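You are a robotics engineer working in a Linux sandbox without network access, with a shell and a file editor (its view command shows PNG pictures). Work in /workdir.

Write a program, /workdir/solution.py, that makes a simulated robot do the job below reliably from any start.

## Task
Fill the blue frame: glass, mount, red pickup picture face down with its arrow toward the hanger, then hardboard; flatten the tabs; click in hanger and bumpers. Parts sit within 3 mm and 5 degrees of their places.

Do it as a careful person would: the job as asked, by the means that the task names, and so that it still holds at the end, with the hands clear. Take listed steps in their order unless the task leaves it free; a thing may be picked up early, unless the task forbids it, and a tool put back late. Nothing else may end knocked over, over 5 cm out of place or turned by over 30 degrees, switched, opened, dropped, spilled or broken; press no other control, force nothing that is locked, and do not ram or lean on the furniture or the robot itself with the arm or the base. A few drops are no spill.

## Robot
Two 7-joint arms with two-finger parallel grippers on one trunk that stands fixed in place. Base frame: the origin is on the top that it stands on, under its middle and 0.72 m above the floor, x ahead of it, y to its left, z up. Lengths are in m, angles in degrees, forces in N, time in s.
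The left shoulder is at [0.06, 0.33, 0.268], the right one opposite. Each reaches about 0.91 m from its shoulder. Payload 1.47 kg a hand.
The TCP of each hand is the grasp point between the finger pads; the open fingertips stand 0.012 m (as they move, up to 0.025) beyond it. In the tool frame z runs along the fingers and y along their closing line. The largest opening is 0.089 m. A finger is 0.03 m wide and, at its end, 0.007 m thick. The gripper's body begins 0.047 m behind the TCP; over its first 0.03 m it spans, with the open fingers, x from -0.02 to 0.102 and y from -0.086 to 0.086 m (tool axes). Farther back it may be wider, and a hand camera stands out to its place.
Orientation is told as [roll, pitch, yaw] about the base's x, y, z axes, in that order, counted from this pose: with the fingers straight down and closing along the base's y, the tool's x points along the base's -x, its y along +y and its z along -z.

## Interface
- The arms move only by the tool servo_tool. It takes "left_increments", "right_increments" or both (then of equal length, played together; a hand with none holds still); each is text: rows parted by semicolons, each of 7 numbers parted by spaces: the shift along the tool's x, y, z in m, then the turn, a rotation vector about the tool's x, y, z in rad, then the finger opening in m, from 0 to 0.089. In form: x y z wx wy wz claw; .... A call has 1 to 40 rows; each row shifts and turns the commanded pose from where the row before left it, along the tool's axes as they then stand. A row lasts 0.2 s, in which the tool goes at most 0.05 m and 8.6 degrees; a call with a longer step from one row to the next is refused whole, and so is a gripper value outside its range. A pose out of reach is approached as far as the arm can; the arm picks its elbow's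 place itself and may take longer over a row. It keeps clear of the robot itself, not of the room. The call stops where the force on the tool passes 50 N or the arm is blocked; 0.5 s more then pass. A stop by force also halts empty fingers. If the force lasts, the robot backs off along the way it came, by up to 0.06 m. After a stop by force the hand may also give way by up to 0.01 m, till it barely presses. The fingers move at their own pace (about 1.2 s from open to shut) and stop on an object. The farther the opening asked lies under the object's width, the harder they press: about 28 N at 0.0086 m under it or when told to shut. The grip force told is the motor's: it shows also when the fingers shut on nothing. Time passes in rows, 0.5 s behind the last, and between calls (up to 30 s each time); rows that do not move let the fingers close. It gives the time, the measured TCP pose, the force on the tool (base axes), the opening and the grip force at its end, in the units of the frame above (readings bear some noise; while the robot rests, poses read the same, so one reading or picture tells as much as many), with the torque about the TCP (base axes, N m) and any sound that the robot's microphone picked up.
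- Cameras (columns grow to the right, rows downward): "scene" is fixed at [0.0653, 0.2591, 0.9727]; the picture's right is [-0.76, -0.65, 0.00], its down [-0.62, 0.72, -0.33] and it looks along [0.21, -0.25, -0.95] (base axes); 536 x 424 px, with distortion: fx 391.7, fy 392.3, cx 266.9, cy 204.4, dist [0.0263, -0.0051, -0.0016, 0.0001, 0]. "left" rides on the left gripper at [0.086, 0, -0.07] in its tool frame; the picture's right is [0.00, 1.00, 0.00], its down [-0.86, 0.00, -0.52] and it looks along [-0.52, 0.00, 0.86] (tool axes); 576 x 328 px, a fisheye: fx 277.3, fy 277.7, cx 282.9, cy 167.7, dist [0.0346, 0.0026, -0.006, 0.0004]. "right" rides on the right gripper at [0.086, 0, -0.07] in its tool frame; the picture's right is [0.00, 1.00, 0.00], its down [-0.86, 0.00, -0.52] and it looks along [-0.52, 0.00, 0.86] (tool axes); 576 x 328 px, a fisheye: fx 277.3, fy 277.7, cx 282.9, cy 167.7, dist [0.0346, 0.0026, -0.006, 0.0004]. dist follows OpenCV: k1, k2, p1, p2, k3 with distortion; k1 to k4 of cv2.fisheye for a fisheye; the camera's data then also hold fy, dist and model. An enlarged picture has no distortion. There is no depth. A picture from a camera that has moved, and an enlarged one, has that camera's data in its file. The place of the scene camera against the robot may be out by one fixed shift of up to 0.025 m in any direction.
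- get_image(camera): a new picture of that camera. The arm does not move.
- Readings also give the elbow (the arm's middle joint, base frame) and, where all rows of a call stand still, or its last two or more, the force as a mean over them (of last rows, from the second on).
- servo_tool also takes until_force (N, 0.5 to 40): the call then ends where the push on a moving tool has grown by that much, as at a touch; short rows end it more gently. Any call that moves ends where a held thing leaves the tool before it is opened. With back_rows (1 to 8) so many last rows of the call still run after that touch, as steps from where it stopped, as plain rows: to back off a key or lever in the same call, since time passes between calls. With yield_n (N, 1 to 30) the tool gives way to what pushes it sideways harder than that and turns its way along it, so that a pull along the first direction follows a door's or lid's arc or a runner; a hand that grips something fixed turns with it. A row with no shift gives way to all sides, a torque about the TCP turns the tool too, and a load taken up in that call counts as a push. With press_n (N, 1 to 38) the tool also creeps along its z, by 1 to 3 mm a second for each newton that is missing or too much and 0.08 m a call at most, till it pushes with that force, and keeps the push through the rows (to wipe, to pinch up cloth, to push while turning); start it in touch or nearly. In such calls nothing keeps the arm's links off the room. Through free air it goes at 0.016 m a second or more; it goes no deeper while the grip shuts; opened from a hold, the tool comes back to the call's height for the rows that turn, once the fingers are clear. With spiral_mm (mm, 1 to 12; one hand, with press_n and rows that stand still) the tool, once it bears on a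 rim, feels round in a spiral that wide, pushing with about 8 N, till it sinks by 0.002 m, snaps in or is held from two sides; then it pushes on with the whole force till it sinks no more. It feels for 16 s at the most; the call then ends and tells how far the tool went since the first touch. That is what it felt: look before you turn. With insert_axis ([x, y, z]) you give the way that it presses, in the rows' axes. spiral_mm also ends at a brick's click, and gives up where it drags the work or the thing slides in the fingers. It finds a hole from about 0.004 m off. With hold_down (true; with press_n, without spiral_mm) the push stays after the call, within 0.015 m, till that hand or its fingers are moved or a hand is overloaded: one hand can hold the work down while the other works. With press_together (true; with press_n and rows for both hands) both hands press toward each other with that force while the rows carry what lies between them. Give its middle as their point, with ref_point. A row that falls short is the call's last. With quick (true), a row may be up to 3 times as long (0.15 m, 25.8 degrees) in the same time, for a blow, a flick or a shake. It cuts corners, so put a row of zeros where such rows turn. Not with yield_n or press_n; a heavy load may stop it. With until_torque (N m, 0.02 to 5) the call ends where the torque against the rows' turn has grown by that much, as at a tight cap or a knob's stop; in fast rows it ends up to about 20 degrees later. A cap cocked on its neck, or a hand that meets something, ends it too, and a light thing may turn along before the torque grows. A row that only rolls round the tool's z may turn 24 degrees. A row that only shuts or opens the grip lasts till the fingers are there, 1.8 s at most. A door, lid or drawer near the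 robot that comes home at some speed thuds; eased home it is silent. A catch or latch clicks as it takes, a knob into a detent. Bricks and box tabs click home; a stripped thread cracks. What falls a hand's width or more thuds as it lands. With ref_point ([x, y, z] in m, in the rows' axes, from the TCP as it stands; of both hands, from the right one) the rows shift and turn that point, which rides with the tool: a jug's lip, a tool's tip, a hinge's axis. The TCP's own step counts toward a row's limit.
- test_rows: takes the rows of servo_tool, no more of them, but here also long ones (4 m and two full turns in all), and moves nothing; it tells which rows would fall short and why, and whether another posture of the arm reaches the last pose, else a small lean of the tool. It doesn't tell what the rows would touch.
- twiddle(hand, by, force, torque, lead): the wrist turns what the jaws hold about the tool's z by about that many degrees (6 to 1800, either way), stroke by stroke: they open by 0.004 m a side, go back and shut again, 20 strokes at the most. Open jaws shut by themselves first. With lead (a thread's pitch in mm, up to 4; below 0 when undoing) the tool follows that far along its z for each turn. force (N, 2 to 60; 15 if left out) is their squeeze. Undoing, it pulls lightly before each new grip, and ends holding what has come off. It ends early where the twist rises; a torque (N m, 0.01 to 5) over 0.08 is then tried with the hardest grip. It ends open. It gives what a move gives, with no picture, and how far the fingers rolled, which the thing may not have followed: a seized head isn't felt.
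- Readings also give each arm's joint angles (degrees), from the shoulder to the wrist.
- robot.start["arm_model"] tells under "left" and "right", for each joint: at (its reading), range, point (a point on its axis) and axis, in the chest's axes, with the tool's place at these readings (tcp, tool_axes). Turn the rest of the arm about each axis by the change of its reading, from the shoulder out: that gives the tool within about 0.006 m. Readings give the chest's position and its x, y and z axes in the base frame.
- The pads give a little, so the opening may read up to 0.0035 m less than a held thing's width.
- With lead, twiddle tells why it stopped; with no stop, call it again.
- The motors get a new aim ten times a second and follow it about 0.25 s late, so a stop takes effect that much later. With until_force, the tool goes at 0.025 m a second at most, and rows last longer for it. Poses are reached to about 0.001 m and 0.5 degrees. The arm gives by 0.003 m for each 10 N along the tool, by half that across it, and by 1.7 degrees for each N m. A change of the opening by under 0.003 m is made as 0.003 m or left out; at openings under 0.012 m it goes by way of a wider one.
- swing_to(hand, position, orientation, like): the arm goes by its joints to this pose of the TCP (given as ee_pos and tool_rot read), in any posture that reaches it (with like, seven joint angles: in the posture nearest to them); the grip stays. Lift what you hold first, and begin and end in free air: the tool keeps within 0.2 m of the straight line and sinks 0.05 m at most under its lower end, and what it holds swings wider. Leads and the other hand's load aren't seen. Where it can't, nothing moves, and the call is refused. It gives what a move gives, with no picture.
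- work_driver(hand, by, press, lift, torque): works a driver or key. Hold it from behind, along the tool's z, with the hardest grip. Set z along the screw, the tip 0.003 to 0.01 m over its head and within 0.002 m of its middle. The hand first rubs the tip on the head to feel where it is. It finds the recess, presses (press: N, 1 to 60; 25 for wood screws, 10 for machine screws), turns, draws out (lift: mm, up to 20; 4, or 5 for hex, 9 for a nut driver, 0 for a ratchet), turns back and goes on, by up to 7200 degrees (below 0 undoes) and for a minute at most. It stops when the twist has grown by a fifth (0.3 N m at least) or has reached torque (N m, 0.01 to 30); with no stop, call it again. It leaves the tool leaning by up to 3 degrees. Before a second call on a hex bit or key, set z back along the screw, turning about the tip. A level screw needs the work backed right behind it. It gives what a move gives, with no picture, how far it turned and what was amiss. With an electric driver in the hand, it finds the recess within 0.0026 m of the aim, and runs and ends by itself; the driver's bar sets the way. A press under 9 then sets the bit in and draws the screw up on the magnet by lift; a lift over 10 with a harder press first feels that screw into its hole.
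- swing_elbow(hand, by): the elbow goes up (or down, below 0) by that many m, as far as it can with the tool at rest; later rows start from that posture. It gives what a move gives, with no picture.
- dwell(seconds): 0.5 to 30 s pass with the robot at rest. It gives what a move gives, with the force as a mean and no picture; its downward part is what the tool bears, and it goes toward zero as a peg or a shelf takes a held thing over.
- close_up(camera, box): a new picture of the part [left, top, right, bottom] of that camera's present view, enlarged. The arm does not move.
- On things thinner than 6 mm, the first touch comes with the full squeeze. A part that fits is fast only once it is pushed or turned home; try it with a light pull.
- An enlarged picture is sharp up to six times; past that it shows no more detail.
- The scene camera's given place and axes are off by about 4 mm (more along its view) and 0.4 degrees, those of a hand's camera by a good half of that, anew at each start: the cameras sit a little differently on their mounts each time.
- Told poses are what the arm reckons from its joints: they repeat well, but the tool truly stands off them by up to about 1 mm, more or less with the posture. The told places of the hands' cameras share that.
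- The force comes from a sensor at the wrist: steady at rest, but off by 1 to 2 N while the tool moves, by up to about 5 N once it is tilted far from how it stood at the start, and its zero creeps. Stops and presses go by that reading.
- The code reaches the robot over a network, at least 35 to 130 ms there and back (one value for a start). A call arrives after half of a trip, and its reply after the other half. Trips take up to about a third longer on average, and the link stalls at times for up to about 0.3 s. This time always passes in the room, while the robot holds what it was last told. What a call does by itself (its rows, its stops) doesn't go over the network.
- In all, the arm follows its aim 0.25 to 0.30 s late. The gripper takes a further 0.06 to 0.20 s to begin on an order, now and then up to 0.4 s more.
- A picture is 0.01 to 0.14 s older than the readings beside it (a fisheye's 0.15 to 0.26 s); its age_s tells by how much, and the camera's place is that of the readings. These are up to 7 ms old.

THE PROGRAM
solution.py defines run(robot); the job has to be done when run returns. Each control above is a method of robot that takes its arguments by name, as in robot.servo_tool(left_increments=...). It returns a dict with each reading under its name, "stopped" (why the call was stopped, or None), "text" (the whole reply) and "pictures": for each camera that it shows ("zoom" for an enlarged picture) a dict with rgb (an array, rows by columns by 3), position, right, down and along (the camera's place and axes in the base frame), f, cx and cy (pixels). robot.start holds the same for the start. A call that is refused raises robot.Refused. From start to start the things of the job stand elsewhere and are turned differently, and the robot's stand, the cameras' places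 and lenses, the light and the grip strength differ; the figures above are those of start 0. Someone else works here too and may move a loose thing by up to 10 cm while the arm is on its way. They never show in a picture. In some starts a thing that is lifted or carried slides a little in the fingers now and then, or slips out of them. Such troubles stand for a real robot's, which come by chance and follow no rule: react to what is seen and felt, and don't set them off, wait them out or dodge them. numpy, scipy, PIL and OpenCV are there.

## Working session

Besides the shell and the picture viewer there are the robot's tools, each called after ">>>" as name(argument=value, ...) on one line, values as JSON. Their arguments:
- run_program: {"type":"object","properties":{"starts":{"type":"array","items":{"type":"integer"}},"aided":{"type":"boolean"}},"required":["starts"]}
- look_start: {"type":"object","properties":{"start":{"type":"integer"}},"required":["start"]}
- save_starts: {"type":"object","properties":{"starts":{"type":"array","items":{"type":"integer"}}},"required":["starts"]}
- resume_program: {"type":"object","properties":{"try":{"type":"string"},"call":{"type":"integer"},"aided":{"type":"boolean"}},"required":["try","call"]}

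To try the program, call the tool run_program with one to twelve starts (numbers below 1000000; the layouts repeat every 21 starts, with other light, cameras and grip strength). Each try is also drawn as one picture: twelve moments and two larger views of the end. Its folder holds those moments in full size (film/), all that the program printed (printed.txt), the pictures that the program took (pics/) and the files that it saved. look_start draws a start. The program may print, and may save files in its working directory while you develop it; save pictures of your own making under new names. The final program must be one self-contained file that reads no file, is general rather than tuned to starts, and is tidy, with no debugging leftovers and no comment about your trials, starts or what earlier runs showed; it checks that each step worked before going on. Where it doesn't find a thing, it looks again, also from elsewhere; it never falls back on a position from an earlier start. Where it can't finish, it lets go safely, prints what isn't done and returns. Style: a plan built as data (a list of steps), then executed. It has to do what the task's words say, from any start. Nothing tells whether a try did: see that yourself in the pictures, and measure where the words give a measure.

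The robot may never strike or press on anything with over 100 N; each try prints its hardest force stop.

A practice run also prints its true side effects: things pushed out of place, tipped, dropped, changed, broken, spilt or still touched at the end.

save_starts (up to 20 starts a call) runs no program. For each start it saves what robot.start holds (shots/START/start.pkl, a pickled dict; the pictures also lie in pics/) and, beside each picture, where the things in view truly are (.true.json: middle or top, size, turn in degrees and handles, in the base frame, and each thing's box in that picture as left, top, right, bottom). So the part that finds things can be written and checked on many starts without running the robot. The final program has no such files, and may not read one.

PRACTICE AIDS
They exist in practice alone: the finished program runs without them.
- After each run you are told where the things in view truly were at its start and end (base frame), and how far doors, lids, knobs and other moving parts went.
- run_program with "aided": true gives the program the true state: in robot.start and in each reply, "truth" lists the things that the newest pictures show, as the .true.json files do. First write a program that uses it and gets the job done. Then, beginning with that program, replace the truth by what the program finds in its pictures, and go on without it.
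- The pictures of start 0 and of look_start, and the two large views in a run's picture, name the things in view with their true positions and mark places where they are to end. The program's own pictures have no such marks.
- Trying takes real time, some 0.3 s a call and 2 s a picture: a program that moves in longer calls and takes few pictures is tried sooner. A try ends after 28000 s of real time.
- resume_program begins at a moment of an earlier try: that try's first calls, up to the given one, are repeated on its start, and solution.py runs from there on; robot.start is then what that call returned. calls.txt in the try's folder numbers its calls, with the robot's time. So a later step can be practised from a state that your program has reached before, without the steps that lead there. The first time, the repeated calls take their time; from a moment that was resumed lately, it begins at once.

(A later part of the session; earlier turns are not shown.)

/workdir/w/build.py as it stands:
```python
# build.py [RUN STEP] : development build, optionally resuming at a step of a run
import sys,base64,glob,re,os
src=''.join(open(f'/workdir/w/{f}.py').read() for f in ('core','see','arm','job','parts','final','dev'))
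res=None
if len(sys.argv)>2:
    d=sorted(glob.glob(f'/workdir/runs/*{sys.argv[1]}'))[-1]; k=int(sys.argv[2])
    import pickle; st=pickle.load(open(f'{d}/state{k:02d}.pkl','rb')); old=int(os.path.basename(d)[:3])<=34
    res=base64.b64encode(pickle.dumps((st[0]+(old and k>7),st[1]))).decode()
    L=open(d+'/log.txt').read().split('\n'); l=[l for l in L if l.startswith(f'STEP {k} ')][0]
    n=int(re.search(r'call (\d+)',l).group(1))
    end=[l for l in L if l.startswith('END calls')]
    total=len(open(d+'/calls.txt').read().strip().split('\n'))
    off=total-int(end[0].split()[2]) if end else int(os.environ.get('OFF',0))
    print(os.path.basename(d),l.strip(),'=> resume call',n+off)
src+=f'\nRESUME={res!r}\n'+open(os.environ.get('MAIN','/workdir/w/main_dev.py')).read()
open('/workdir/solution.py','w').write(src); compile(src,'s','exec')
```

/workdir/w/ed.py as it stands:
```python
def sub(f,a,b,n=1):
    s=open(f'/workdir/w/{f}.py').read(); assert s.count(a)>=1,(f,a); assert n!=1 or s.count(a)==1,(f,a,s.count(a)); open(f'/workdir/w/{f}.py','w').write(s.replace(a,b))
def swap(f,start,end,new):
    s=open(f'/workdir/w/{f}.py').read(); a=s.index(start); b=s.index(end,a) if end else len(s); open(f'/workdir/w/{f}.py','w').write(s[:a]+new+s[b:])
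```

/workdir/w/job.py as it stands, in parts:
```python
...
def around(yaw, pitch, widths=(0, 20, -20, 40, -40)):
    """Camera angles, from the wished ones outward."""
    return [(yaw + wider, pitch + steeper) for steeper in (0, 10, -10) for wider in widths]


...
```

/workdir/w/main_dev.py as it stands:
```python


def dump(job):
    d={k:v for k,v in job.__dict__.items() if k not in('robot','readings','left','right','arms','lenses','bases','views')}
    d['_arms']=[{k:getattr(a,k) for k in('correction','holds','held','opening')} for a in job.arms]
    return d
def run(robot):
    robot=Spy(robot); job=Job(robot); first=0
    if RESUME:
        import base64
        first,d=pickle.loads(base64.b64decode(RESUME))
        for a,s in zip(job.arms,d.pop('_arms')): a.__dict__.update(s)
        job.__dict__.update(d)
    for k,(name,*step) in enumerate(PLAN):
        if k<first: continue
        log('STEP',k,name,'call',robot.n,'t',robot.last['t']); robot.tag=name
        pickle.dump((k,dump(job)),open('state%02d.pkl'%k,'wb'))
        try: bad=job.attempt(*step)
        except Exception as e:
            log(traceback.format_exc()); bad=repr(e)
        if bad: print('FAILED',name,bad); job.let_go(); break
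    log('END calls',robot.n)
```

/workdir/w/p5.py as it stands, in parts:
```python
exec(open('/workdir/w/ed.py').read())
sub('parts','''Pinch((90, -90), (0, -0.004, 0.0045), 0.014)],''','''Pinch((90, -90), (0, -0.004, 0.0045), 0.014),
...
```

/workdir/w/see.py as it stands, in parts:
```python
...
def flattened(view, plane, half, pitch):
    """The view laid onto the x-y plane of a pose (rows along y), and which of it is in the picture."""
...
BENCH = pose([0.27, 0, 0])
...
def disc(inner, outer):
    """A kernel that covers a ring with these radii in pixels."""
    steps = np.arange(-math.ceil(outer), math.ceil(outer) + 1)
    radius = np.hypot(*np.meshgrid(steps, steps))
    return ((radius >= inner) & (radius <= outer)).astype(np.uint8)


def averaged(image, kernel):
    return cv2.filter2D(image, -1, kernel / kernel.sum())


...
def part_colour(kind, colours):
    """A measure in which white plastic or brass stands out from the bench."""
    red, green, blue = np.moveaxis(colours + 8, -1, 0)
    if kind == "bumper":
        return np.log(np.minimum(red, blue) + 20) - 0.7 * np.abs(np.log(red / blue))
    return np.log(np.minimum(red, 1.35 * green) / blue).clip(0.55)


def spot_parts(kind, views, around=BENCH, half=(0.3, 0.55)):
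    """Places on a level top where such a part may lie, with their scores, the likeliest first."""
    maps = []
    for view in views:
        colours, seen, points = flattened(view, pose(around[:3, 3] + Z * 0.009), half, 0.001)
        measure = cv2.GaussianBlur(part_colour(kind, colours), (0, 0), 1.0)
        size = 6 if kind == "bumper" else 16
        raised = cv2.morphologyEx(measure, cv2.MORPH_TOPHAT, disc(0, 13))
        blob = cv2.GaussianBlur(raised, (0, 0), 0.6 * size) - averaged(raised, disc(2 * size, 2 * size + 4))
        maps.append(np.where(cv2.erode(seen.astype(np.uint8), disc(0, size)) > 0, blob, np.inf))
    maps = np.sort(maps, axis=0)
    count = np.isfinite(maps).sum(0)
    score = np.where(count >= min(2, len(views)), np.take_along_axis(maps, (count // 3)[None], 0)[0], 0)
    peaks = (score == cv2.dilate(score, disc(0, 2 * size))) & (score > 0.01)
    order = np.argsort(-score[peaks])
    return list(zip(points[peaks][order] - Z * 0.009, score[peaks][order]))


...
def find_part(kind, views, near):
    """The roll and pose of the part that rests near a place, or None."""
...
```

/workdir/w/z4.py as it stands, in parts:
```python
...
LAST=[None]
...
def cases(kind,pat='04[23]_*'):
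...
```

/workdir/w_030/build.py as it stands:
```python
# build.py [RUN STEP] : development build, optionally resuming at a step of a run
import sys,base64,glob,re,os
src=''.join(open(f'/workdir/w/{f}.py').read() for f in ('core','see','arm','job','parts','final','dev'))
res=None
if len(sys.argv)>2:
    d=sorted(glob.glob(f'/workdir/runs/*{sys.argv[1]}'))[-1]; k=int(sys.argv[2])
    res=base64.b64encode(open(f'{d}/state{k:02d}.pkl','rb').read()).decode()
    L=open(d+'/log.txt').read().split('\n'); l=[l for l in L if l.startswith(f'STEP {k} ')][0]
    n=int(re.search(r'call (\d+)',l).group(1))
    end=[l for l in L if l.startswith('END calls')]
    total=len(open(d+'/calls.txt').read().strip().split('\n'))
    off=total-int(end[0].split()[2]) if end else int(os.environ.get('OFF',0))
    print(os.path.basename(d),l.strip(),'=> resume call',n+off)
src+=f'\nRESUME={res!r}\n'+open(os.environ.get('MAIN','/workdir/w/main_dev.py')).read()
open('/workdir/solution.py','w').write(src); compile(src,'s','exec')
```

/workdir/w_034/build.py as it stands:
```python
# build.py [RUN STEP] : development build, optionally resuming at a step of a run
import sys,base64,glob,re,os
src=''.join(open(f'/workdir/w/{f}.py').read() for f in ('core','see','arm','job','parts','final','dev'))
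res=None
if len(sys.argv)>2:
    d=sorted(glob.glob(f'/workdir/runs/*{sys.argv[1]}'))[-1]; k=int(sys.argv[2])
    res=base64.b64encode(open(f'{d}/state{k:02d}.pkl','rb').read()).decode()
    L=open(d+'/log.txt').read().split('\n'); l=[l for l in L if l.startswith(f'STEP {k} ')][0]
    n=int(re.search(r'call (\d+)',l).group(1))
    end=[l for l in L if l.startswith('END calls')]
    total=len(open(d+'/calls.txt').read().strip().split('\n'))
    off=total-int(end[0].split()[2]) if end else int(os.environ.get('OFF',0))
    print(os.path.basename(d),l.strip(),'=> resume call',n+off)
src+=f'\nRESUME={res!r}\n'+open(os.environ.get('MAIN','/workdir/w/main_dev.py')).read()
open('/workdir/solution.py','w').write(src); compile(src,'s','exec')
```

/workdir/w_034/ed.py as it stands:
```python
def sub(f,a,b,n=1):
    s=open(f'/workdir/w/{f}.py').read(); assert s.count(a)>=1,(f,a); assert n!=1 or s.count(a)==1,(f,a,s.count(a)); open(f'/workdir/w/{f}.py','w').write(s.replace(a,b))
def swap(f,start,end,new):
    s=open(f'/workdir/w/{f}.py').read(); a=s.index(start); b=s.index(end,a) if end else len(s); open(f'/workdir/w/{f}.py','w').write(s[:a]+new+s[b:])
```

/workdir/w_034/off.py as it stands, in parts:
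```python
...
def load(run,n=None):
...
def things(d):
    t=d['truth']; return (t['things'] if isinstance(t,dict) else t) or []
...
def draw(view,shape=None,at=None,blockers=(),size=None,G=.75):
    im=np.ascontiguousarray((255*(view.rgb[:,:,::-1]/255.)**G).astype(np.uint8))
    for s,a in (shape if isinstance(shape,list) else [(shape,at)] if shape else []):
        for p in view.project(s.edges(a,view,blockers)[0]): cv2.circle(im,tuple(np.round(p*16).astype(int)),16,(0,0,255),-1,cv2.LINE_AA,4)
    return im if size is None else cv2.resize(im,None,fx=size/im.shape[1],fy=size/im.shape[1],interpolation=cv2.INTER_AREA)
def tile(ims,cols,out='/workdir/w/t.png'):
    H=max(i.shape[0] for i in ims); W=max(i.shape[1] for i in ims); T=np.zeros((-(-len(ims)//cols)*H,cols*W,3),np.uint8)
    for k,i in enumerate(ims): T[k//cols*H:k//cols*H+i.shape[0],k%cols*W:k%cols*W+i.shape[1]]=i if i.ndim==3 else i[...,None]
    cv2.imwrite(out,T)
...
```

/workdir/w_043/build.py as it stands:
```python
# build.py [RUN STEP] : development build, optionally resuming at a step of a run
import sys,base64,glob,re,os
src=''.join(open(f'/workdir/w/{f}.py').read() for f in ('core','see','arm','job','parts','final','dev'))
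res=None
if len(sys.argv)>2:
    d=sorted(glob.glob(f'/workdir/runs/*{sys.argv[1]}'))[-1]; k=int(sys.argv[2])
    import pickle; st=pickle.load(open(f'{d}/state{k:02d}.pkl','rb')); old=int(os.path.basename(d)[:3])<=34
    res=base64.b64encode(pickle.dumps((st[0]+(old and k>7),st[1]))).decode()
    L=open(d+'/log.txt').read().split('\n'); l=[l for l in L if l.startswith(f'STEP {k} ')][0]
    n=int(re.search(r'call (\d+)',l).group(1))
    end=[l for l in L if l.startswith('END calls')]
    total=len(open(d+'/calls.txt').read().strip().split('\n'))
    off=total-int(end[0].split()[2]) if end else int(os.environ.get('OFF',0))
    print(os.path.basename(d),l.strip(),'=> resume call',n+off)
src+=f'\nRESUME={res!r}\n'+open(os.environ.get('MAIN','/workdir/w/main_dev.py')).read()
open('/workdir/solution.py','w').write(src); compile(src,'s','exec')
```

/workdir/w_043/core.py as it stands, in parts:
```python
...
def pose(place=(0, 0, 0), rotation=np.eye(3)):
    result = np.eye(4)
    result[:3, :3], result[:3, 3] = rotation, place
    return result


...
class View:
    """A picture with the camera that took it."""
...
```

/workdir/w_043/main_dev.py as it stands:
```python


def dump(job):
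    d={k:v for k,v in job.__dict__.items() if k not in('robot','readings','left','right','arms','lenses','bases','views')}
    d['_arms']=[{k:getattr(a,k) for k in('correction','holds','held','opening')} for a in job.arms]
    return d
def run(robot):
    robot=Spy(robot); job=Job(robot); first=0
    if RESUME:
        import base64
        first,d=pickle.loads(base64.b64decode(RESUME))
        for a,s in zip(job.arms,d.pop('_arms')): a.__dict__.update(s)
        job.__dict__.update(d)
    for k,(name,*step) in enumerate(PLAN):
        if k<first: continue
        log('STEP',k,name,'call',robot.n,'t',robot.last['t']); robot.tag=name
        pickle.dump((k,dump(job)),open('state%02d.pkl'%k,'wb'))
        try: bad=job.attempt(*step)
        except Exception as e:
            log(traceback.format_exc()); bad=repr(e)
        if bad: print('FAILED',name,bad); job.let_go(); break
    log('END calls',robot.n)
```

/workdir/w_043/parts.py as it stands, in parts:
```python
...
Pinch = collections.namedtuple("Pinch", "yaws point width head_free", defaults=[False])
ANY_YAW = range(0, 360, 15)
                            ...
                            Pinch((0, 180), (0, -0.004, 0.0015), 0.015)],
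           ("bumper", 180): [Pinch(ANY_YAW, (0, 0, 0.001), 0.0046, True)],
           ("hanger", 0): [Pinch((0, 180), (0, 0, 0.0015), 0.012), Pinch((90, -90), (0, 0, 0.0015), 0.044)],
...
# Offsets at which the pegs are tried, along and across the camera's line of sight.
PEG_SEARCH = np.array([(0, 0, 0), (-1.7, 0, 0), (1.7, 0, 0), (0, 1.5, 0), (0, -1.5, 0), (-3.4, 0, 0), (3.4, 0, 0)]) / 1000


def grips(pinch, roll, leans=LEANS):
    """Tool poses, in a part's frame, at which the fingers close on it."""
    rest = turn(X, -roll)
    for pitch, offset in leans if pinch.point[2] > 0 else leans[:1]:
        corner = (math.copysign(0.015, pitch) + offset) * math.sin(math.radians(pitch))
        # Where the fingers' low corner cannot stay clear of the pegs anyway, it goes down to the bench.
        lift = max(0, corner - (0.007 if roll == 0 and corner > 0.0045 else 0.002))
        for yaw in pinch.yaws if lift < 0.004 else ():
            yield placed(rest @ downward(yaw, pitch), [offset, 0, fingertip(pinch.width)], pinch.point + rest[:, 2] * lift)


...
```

```bash
cd /workdir && python - <<'E'
exec(open('/workdir/w/ed.py').read())
sub('parts','''        # Where the fingers' low corner cannot stay clear of the pegs anyway, it goes down to the bench.
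        lift = max(0, corner - (0.007 if roll == 0 and corner > 0.0045 else 0.002))
''','''        if pitch and pinch.width < 0.005:
            lift = corner + 0.0018  # On a peg, the fingers' low corner has to pass over the head.
        elif roll == 0 and corner > 0.0045:
            lift = max(0, corner - 0.007)  # It cannot stay above the pegs, so it goes down to the bench.
        else:
            lift = max(0, corner - 0.002)
''')
sub('parts','''[Pinch(ANY_YAW, (0, 0, 0.001), 0.0046, True)],''','''[Pinch(ANY_YAW, (0, 0, 0.001), 0.0046, True), Pinch(ANY_YAW, (0, 0, 0.0065), 0.014)],''')
E
sed -n '/def insert(/,/for slip in PEG/p' w/parts.py; sed -n '/^STEP 11/,/^STEP 12/p' runs/043_start122/log.txt | grep -v "^#" | cut -c1-140; echo; grep -h "^PEG" runs/04[23]_*/log.txt | wc -l; for d in runs/04[23]_*; do awk -v d=${d##*/} '/^STEP/{s=$2} /^PEG/{n[s]++} END{for(k in n) if(n[k]>1) printf "%s step %s: %d; ",d,k,n[k]}' $d/log.txt; done
```

```text
    def insert(self, arm, name):
        """Lets the held part's pegs down into their holes, and leaves it there."""
        kind, opening, clicks = arm.holds, opening_for(arm.width), self.clicks
        yaws = sorted(PINCHES[kind, 0][0].yaws, key=lambda yaw: gap(arm.aim, self.inserting(arm, name, yaw)[0])[1])
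        yaw = arm.approach(yaws, lambda yaw: self.inserting(arm, name, yaw),
                           arm.clear_of(opening, spare=["frame"], load=False, low=CLUTTER / 2))
        self.find_seat(arm, name)
        sight = self.check_part(arm)
        _, beside, over, _, _ = self.inserting(arm, name, yaw)
        arm.move(shifted(beside, Z * 0.006))
        require(arm.feel(shifted(beside, -Z * 0.012), force=2), f"the {kind} does not come down on the frame")
        level = arm.tool[2, 3]
        error = level - (over[2, 3] - 0.004)
        arm.held = inverse(arm.tool) @ shifted(arm.tool @ arm.held, -error * sight / sight[2])
        arm.move(shifted(arm.aim, Z * 0.004))
        _, _, over, home, away = self.inserting(arm, name, yaw)
        log('LEVEL', round(error * 1000, 1))  #DEV
        for slip in PEG_SEARCH:
STEP 11 click in the hanger call 306 t 540.7
FOUND hanger 90 [120.25 -44.34   5.68] -173 {0: 71, 90: 131, 180: 83}
HOVER left hanger 136 [ 0.54  0.   -1.7  -0.    0.25  0.  ]
DOWN [-0.01 -0.85  0.72 -0.1  -0.    0.24]
WIDTH 43.9
HELD hanger 0.59 112 [-1.02  0.    0.   -0.   -0.39  0.  ]
HOVER right hanger 44 [-0.5   0.41 -0.    0.    0.   -0.14]
DOWN [-0.63 -0.39  0.56  0.01  0.1  -0.21]
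WIDTH 12.0
HOLE [-0.27 -1.35 -0.  ]
HELD hanger 0.59 59 [-0.51  0.   -0.    0.   -3.72 -0.  ]
LEVEL 2.7
PEG [0.34 0.27] 0.2 0.3 sight 43
PEG [-1.52  0.08] 0.3 0.4 sight 43
PEG [1.52 0.  ] 0.2 0.3 sight 43
PEG [0.4  1.15] 0.1 0.3 sight 43
PEG [ 0.33 -1.62] 0.6 0.7 sight 43
PEG [-3.12  0.27] 0.4 0.5 sight 43
PEG [3.02 0.08] 5.3 5.3 sight 43
TOP 1.1
PRESS 25 [-7.5 -7.1 23.7] 1
STEP 12 click in the bumper 1 call 389 t 672.4

123
042_start101 step 11: 3; 042_start84 step 12: 2; 042_start84 step 13: 2; 042_start97 step 13: 2; 043_start122 step 11: 7; 043_start122 step 12: 3; 
```

```bash
cd /workdir && sed -n '/^STEP 11/,/^LEVEL/p' runs/043_start122/log.txt | sed 's/ q \[.*//' | cut -c1-120 | tail -42; sed -n '/^STEP 11/,/^STEP 12/p' runs/042_start101/log.txt | grep -v "^#" | cut -c1-140; grep -h -B3 "^LEVEL" runs/04[23]_*/log.txt | grep -c LEVEL;  for d in runs/04[23]_*; do awk '/^HELD/{h=$2" "$3" "$4} /^LEVEL/{if(h~/hanger/) printf "%s %s | ",h,$2}' $d/log.txt; done
```

```text
#311 550 se r [145.7 -34.6 112.6] [ 0  0 15] F [ 0.2 -0.1  0.1] w 88.3
#312 pic right [224, 75, 338, 190] click in the hanger
#313 556 sw r [296.2 -52.   90. ] [-20   0 180] F [ 0.6  0.5 -0.3] w 88.3
#314 559 sw r [127.2 -29.1 112.4] [  0   0 135] F [ 0.4  0.1 -0.3] w 88.3
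#315 pic right [225, 74, 340, 189] click in the hanger
FOUND hanger 90 [120.25 -44.34   5.68] -173 {0: 71, 90: 131, 180: 83}
#316 569 se r [127.4 -29.1 112.4] [  0   0 135] F [ 0.5  0.1 -0.3] w 58.3
#317 572 sw r [ 429.9 -379.2  330.2] [   0    0 -180] F [ 0.5  0.  -0.1] w 58.3
#318 575 se l [430.3 379.7 330.2] [   0    0 -180] F [-0.2  0.3 -0.7] w 57.6
#319 578 sw l [122.8 -61.7  69.8] [  0 -22  97] F [ 0.   0.2 -0.5] w 57.6
#321 pic left [212, 86, 351, 226] click in the hanger
HOVER left hanger 136 [ 0.54  0.   -1.7  -0.    0.25  0.  ]
#322 582 se l [120.8 -46.3  27.4] [  0 -22  97] F [-0.2  0.2 -0.5] w 57.6
DOWN [-0.01 -0.85  0.72 -0.1  -0.    0.24]
#323 584 se l [120.8 -46.8  28.2] [  0 -22  97] F [-0.1  1.2  2.7] w 43.9
WIDTH 43.9
#324 586 se l [122.6 -62.8  69.1] [  0 -22  97] F [-0.4  0.2 -0.7] w 43.9
#325 587 se l [122.5 -62.4 109. ] [  0 -22  97] F [-0.2  0.4 -0.8] w 43.9
#326 590 sw l [330.6  10.  149.9] [  0 -45 -90] F [-0.3  0.3 -0.6] w 43.9
#328 pic left [212, 139, 349, 277] click in the hanger
HELD hanger 0.59 112 [-1.02  0.    0.   -0.   -0.39  0.  ]
#329 592 se r [ 429.9 -378.7  329.9] [   0    0 -180] F [ 0.5  0.2 -0.1] w 26.4
#330 595 sw r [330.4 -65.7 158.5] [66  0  0] F [1.9 0.6 0.1] w 26.4
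#332 pic right [217, 107, 347, 237] click in the hanger
HOVER right hanger 44 [-0.5   0.41 -0.    0.    0.   -0.14]
#333 600 se r [330.6 -24.3 140.7] [66  0  0] F [1.6 0.6 0.3] w 26.4
DOWN [-0.63 -0.39  0.56  0.01  0.1  -0.21]
#334 601 se r [330.5 -24.3 140.8] [66  0  0] F [1.5 1.2 1. ] w 12.0
WIDTH 12.0
#335 602 se l [330.3   9.4 151. ] [  0 -45 -90] F [-0.1  0.2 -0.5] w 58.3
#336 604 se l [329.8  52.2 192.5] [  0 -45 -90] F [-0.5  0.3 -0.8] w 58.3
#337 607 sw l [429.9 379.7 329.9] [  0   0 180] F [-0.2  0.3 -0.8] w 58.3
#338 612 sw r [376.8   0.5 116.2] [  0   0 -90] F [ 0.6  0.1 -0.1] w 12.0
#340 614 se r [376.7   0.8  75.8] [  0   0 -90] F [ 0.9  0.2 -0.2] w 12.0
#342 pic right [222, 83, 340, 200] click in the hanger
HOLE [-0.27 -1.35 -0.  ]
#343 pic right [219, 160, 344, 285] click in the hanger
HELD hanger 0.59 59 [-0.51  0.   -0.    0.   -3.72 -0.  ]
#344 616 se r [376.8   2.5  62.1] [  0   4 -90] F [ 0.7  0.3 -0.1] w 12.0
#345 618 se r [376.9   3.   55.1] [  0   4 -90] F [0.7 0.4 0. ] w 12.0
#346 618 se r [376.1   2.5  58.9] [  0   4 -90] F [ 0.4  0.4 -0.2] w 12.0
LEVEL 2.7
STEP 11 click in the hanger call 295 t 486.2
FOUND hanger 90 [119.8  -45.08   6.47] -173 {0: 53, 90: 125, 180: 78}
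HOVER left hanger 142 [-0.33  0.   -1.16  0.   -0.02 -0.  ]
DOWN [ 0.22 -0.26  0.4   0.17  0.1   0.18]
WIDTH 44.0
HELD hanger 0.59 117 [-0.12 -0.    0.    0.   -1.65  0.  ]
HOVER right hanger 64 [ 0.15 -0.76 -0.   -0.    0.   -0.29]
DOWN [ 0.55  0.42  0.13 -0.04  0.06 -0.38]
WIDTH 12.0
HOLE [ 0.45 -0.16 -0.  ]
HELD hanger 0.59 74 [-0.64  0.   -0.   -0.    0.06  0.  ]
LEVEL -0.6
PEG [-0.1   0.58] 1.2 1.3 sight 42
PEG [-1.61  0.13] 0.6 1.0 sight 42
PEG [1.8  0.04] 4.4 4.4 sight 42
TOP 1.1
PRESS 25 [-7.8 -7.6 23.7] 1
STEP 12 click in the bumper 1 call 359 t 584.4
110
hanger 0.48 36 1.6 | hanger 0.59 74 -0.6 | hanger 0.63 65 0.0 | hanger 0.58 65 -3.1 | hanger 0.68 68 0.0 | hanger 0.56 59 0.6 | hanger 0.47 62 0.1 | hanger 0.67 44 -0.7 | hanger 0.73 66 1.0 | hanger 0.64 72 1.7 | hanger 0.58 67 0.7 | hanger 0.58 67 1.0 | hanger 0.53 58 0.1 | hanger 0.63 50 0.6 | hanger 0.71 58 1.0 | hanger 0.62 70 1.4 | hanger 0.47 52 1.8 | hanger 0.62 78 -0.1 | hanger 0.72 71 -0.1 | hanger 0.65 64 1.0 | hanger 0.59 59 2.7 | hanger 0.6 63 1.5 | 
```

```bash
cd /workdir && cat > w/z5.py <<'E'
exec(open('/workdir/w/off.py').read())
ims=[]
for run,ns in (('043_start122',[332,343]),):
    for p in load(run,ns):
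        ims.append(draw(View(p['pic']),size=500))
        for t in things(p):
            if 'hanger' in t['name']: print(p['n'],t['centre'],t.get('yaw'),t.get('tilt'),p['tool'][:3,3])
tile(ims,2)
E
python w/z5.py; for d in runs/04[23]_*; do awk '/^HELD/{h=$0} /^LEVEL/{if(h~/hanger/) print h,$0}' $d/log.txt; done | sed 's/  */ /g' | cut -c1-90
```

```text
332 [0.33, -0.001, 0.13] 0.0 67 [ 0.33 -0.07  0.16]
343 [0.377, 0.0, 0.05] -90.0 1 [0.38 0.   0.08]
HELD hanger 0.48 36 [ 1.02 -0. -0. 0. 0.08 0. ] LEVEL 1.6
HELD hanger 0.59 74 [-0.64 0. -0. -0. 0.06 0. ] LEVEL -0.6
HELD hanger 0.63 65 [-0.55 0. -0. 0. 1.26 0. ] LEVEL 0.0
HELD hanger 0.58 65 [-0.94 -0. -0. 0. -1.29 0. ] LEVEL -3.1
HELD hanger 0.68 68 [-0.21 0. 0. -0. 0.9 0. ] LEVEL 0.0
HELD hanger 0.56 59 [-0.71 -0. -0. 0. 0.59 -0. ] LEVEL 0.6
HELD hanger 0.47 62 [-0.73 -0. -0. -0. 1.04 -0. ] LEVEL 0.1
HELD hanger 0.67 44 [ 0.11 0. 0. 0. 1.1 -0. ] LEVEL -0.7
HELD hanger 0.73 66 [-0.94 0. -0. 0. -4.15 0. ] LEVEL 1.0
HELD hanger 0.64 72 [-0.5 0. 0. -0. 1.66 0. ] LEVEL 1.7
HELD hanger 0.58 67 [ 0.5 0. -0. -0. 1.8 -0. ] LEVEL 0.7
HELD hanger 0.58 67 [-1.26 0. -0. -0. -2.65 0. ] LEVEL 1.0
HELD hanger 0.53 58 [ 0.06 0. -0. 0. 0.44 -0. ] LEVEL 0.1
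HELD hanger 0.63 50 [0.92 0. 0. 0. 1.4 0. ] LEVEL 0.6
HELD hanger 0.71 58 [-1.25 0. 0. -0. 0.72 -0. ] LEVEL 1.0
HELD hanger 0.62 70 [ 0.25 0. -0. -0. 1.46 0. ] LEVEL 1.4
HELD hanger 0.47 52 [-0.74 0. -0. 0. -0.54 -0. ] LEVEL 1.8
HELD hanger 0.62 78 [-0.98 -0. -0. 0. 0.83 -0. ] LEVEL -0.1
HELD hanger 0.72 71 [-0.3 0. -0. -0. 0.75 0. ] LEVEL -0.1
HELD hanger 0.65 64 [ 0.35 -0. -0. 0. 1.16 -0. ] LEVEL 1.0
HELD hanger 0.59 59 [-0.51 0. -0. 0. -3.72 -0. ] LEVEL 2.7
HELD hanger 0.6 63 [ 0.48 -0. 0. -0. 2.31 -0. ] LEVEL 1.5
```

View /workdir/w/t.png

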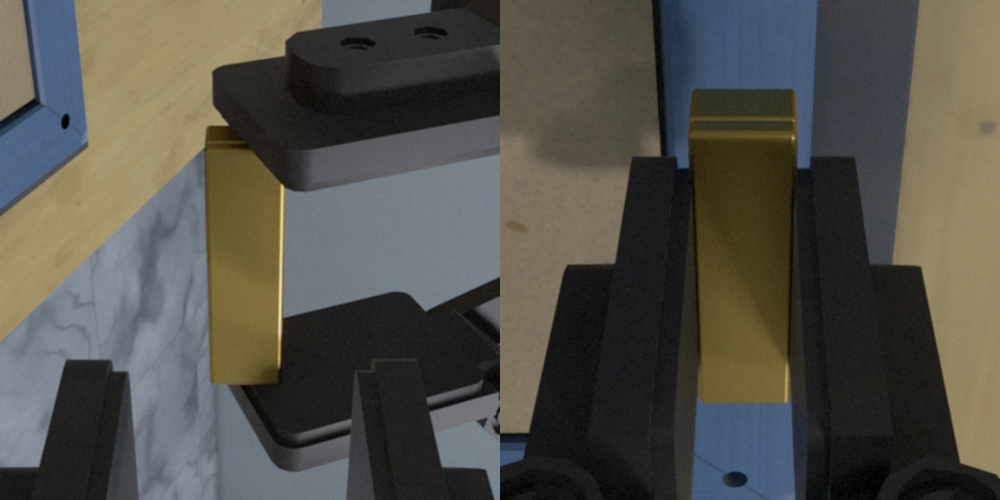

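```bash
cd /workdir && python - <<'E'
exec(open('/workdir/w/ed.py').read())
swap('parts','PEG_SEARCH = ','\n\n\ndef grips','''PEG_SEARCH = np.array([(0, 0, 0), (-1.7, 0, 0), (1.7, 0, 0), (0, 1.5, 0), (0, -1.5, 0), (-3.4, 0, 0), (3.4, 0, 0),
                       (-1.7, 1.5, 0), (1.7, -1.5, 0), (1.7, 1.5, 0), (-1.7, -1.5, 0), (-5.1, 0, 0), (5.1, 0, 0)]) / 1000''')
swap('see','def spot_parts(','    maps = np.sort','''def spot_parts(kind, views, around=BENCH, half=(0.25, 0.55)):
    """Places on a level top where such a part may lie, with their scores, the likeliest first."""
    maps, size = [], 6 if kind == "bumper" else 16
    for view in views:
        colours, seen, points = flattened(view, pose(around[:3, 3] + Z * 0.009), np.add(half, size / 1000), 0.001)
        measure = cv2.GaussianBlur(part_colour(kind, colours), (0, 0), 1.0)
        raised = cv2.morphologyEx(measure, cv2.MORPH_TOPHAT, disc(0, 13))
        blob = cv2.GaussianBlur(raised, (0, 0), 0.6 * size) - averaged(raised, disc(2 * size, 2 * size + 4))
        maps.append(np.where(cv2.erode(seen.astype(np.uint8), disc(0, size), borderValue=0) > 0, blob, np.inf))
''')
E
cat > w/z6.py <<'E'
exec(open('/workdir/w/z4.py').read().split("if __name__")[0])
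part=int(sys.argv[1])
for k,(run,views,near,T,l) in enumerate(cases('bumper')):
    if k%2!=part: continue
    f=find_part('bumper',views,near)
    was=l.split(); old=np.array(re.search(r'\[(.*?)\]',l).group(1).split(),float)
    if f is None or f[0]!=int(was[2]) or np.abs(f[1][:3,3]*1000-old).max()>1: print(run,l,'now',LAST[0][2:],[(t['centre'],t.get('tilt')) for t in T],flush=True)
print('done',k)
E
export OMP_NUM_THREADS=1 OPENBLAS_NUM_THREADS=1; time (python w/z6.py 0 > w/o1.txt 2>&1 & python w/z6.py 1 > w/o2.txt 2>&1; wait); sort w/o1.txt w/o2.txt | cut -c1-260
```

```text
042_start84 FOUND bumper 90 [ 346.2  -173.1     7.79] -3 {0: 0, 52: 2, 90: 6, 180: -1} now (90, array([ 337.69, -173.11,    7.76]), -2, {0: 0, 52: 2, 90: 4, 180: -3}) []
042_start85 FOUND bumper 0 [ 174.64 -276.39    4.82] 0 {0: 36, 52: 12, 90: 12, 180: 27} now (0, array([ 174.76, -276.12,    6.13]), 0, {0: 36, 52: 12, 90: 12, 180: 27}) [([0.174, -0.276, 0.008], 0)]
042_start85 FOUND bumper 90 [ 221.89 -247.56    6.51] 89 {0: -2, 52: 5, 90: 5, 180: 0} now (90, array([ 221.84, -247.57,    6.44]), 90, {0: -2, 52: 5, 90: 6, 180: -1}) []
042_start85 FOUND bumper 90 [195.33  63.     4.35] -89 {0: 7, 52: 10, 90: 12, 180: 9} now (90, array([195.33,  68.67,   4.37]), -91, {0: 8, 52: 9, 90: 13, 180: 9}) []
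042_start89 FOUND bumper 0 [88.55  1.    8.38] 0 {0: 2, 52: 2, 90: 1, 180: 2} now (52, array([88.29,  8.37,  8.18]), -6, {0: 2, 52: 2, 90: 2, 180: 1}) []
042_start89 FOUND bumper 52 [ 225.75 -245.55    3.62] -92 {0: 7, 52: 11, 90: 8, 180: 9} now (52, array([ 225.6 , -245.29,    3.4 ]), -91, {0: 7, 52: 11, 90: 9, 180: 9}) []
043_start112 FOUND bumper 52 [457.55  34.02   3.44] 5 {0: 3, 52: 5, 90: 2, 180: 2} now (52, array([456.84,  35.06,   8.28]), 147, {0: 5, 52: 6, 90: 3, 180: 6}) []
done 111
done 111
real	2m0.634s
user	3m52.197s
sys	0m2.671s
```

```bash
cd /workdir && python w/build.py && (nohup sh -c 'for i in $(seq 1 1500); do echo $(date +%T) $(free -m | awk "/Mem/{print \$3}") $(ps -eo rss,comm --sort=-rss | sed -n 2,7p | awk "{printf \"%d:%s \",\$1/1000,\$2}"); sleep 2; done' > w/mem.txt 2>&1 &) ; sleep 1; cat w/mem.txt
```

```text
05:43:53 333 13:process_api 13:python3.13 4:sh 3:ps 3:awk 3:bash
```

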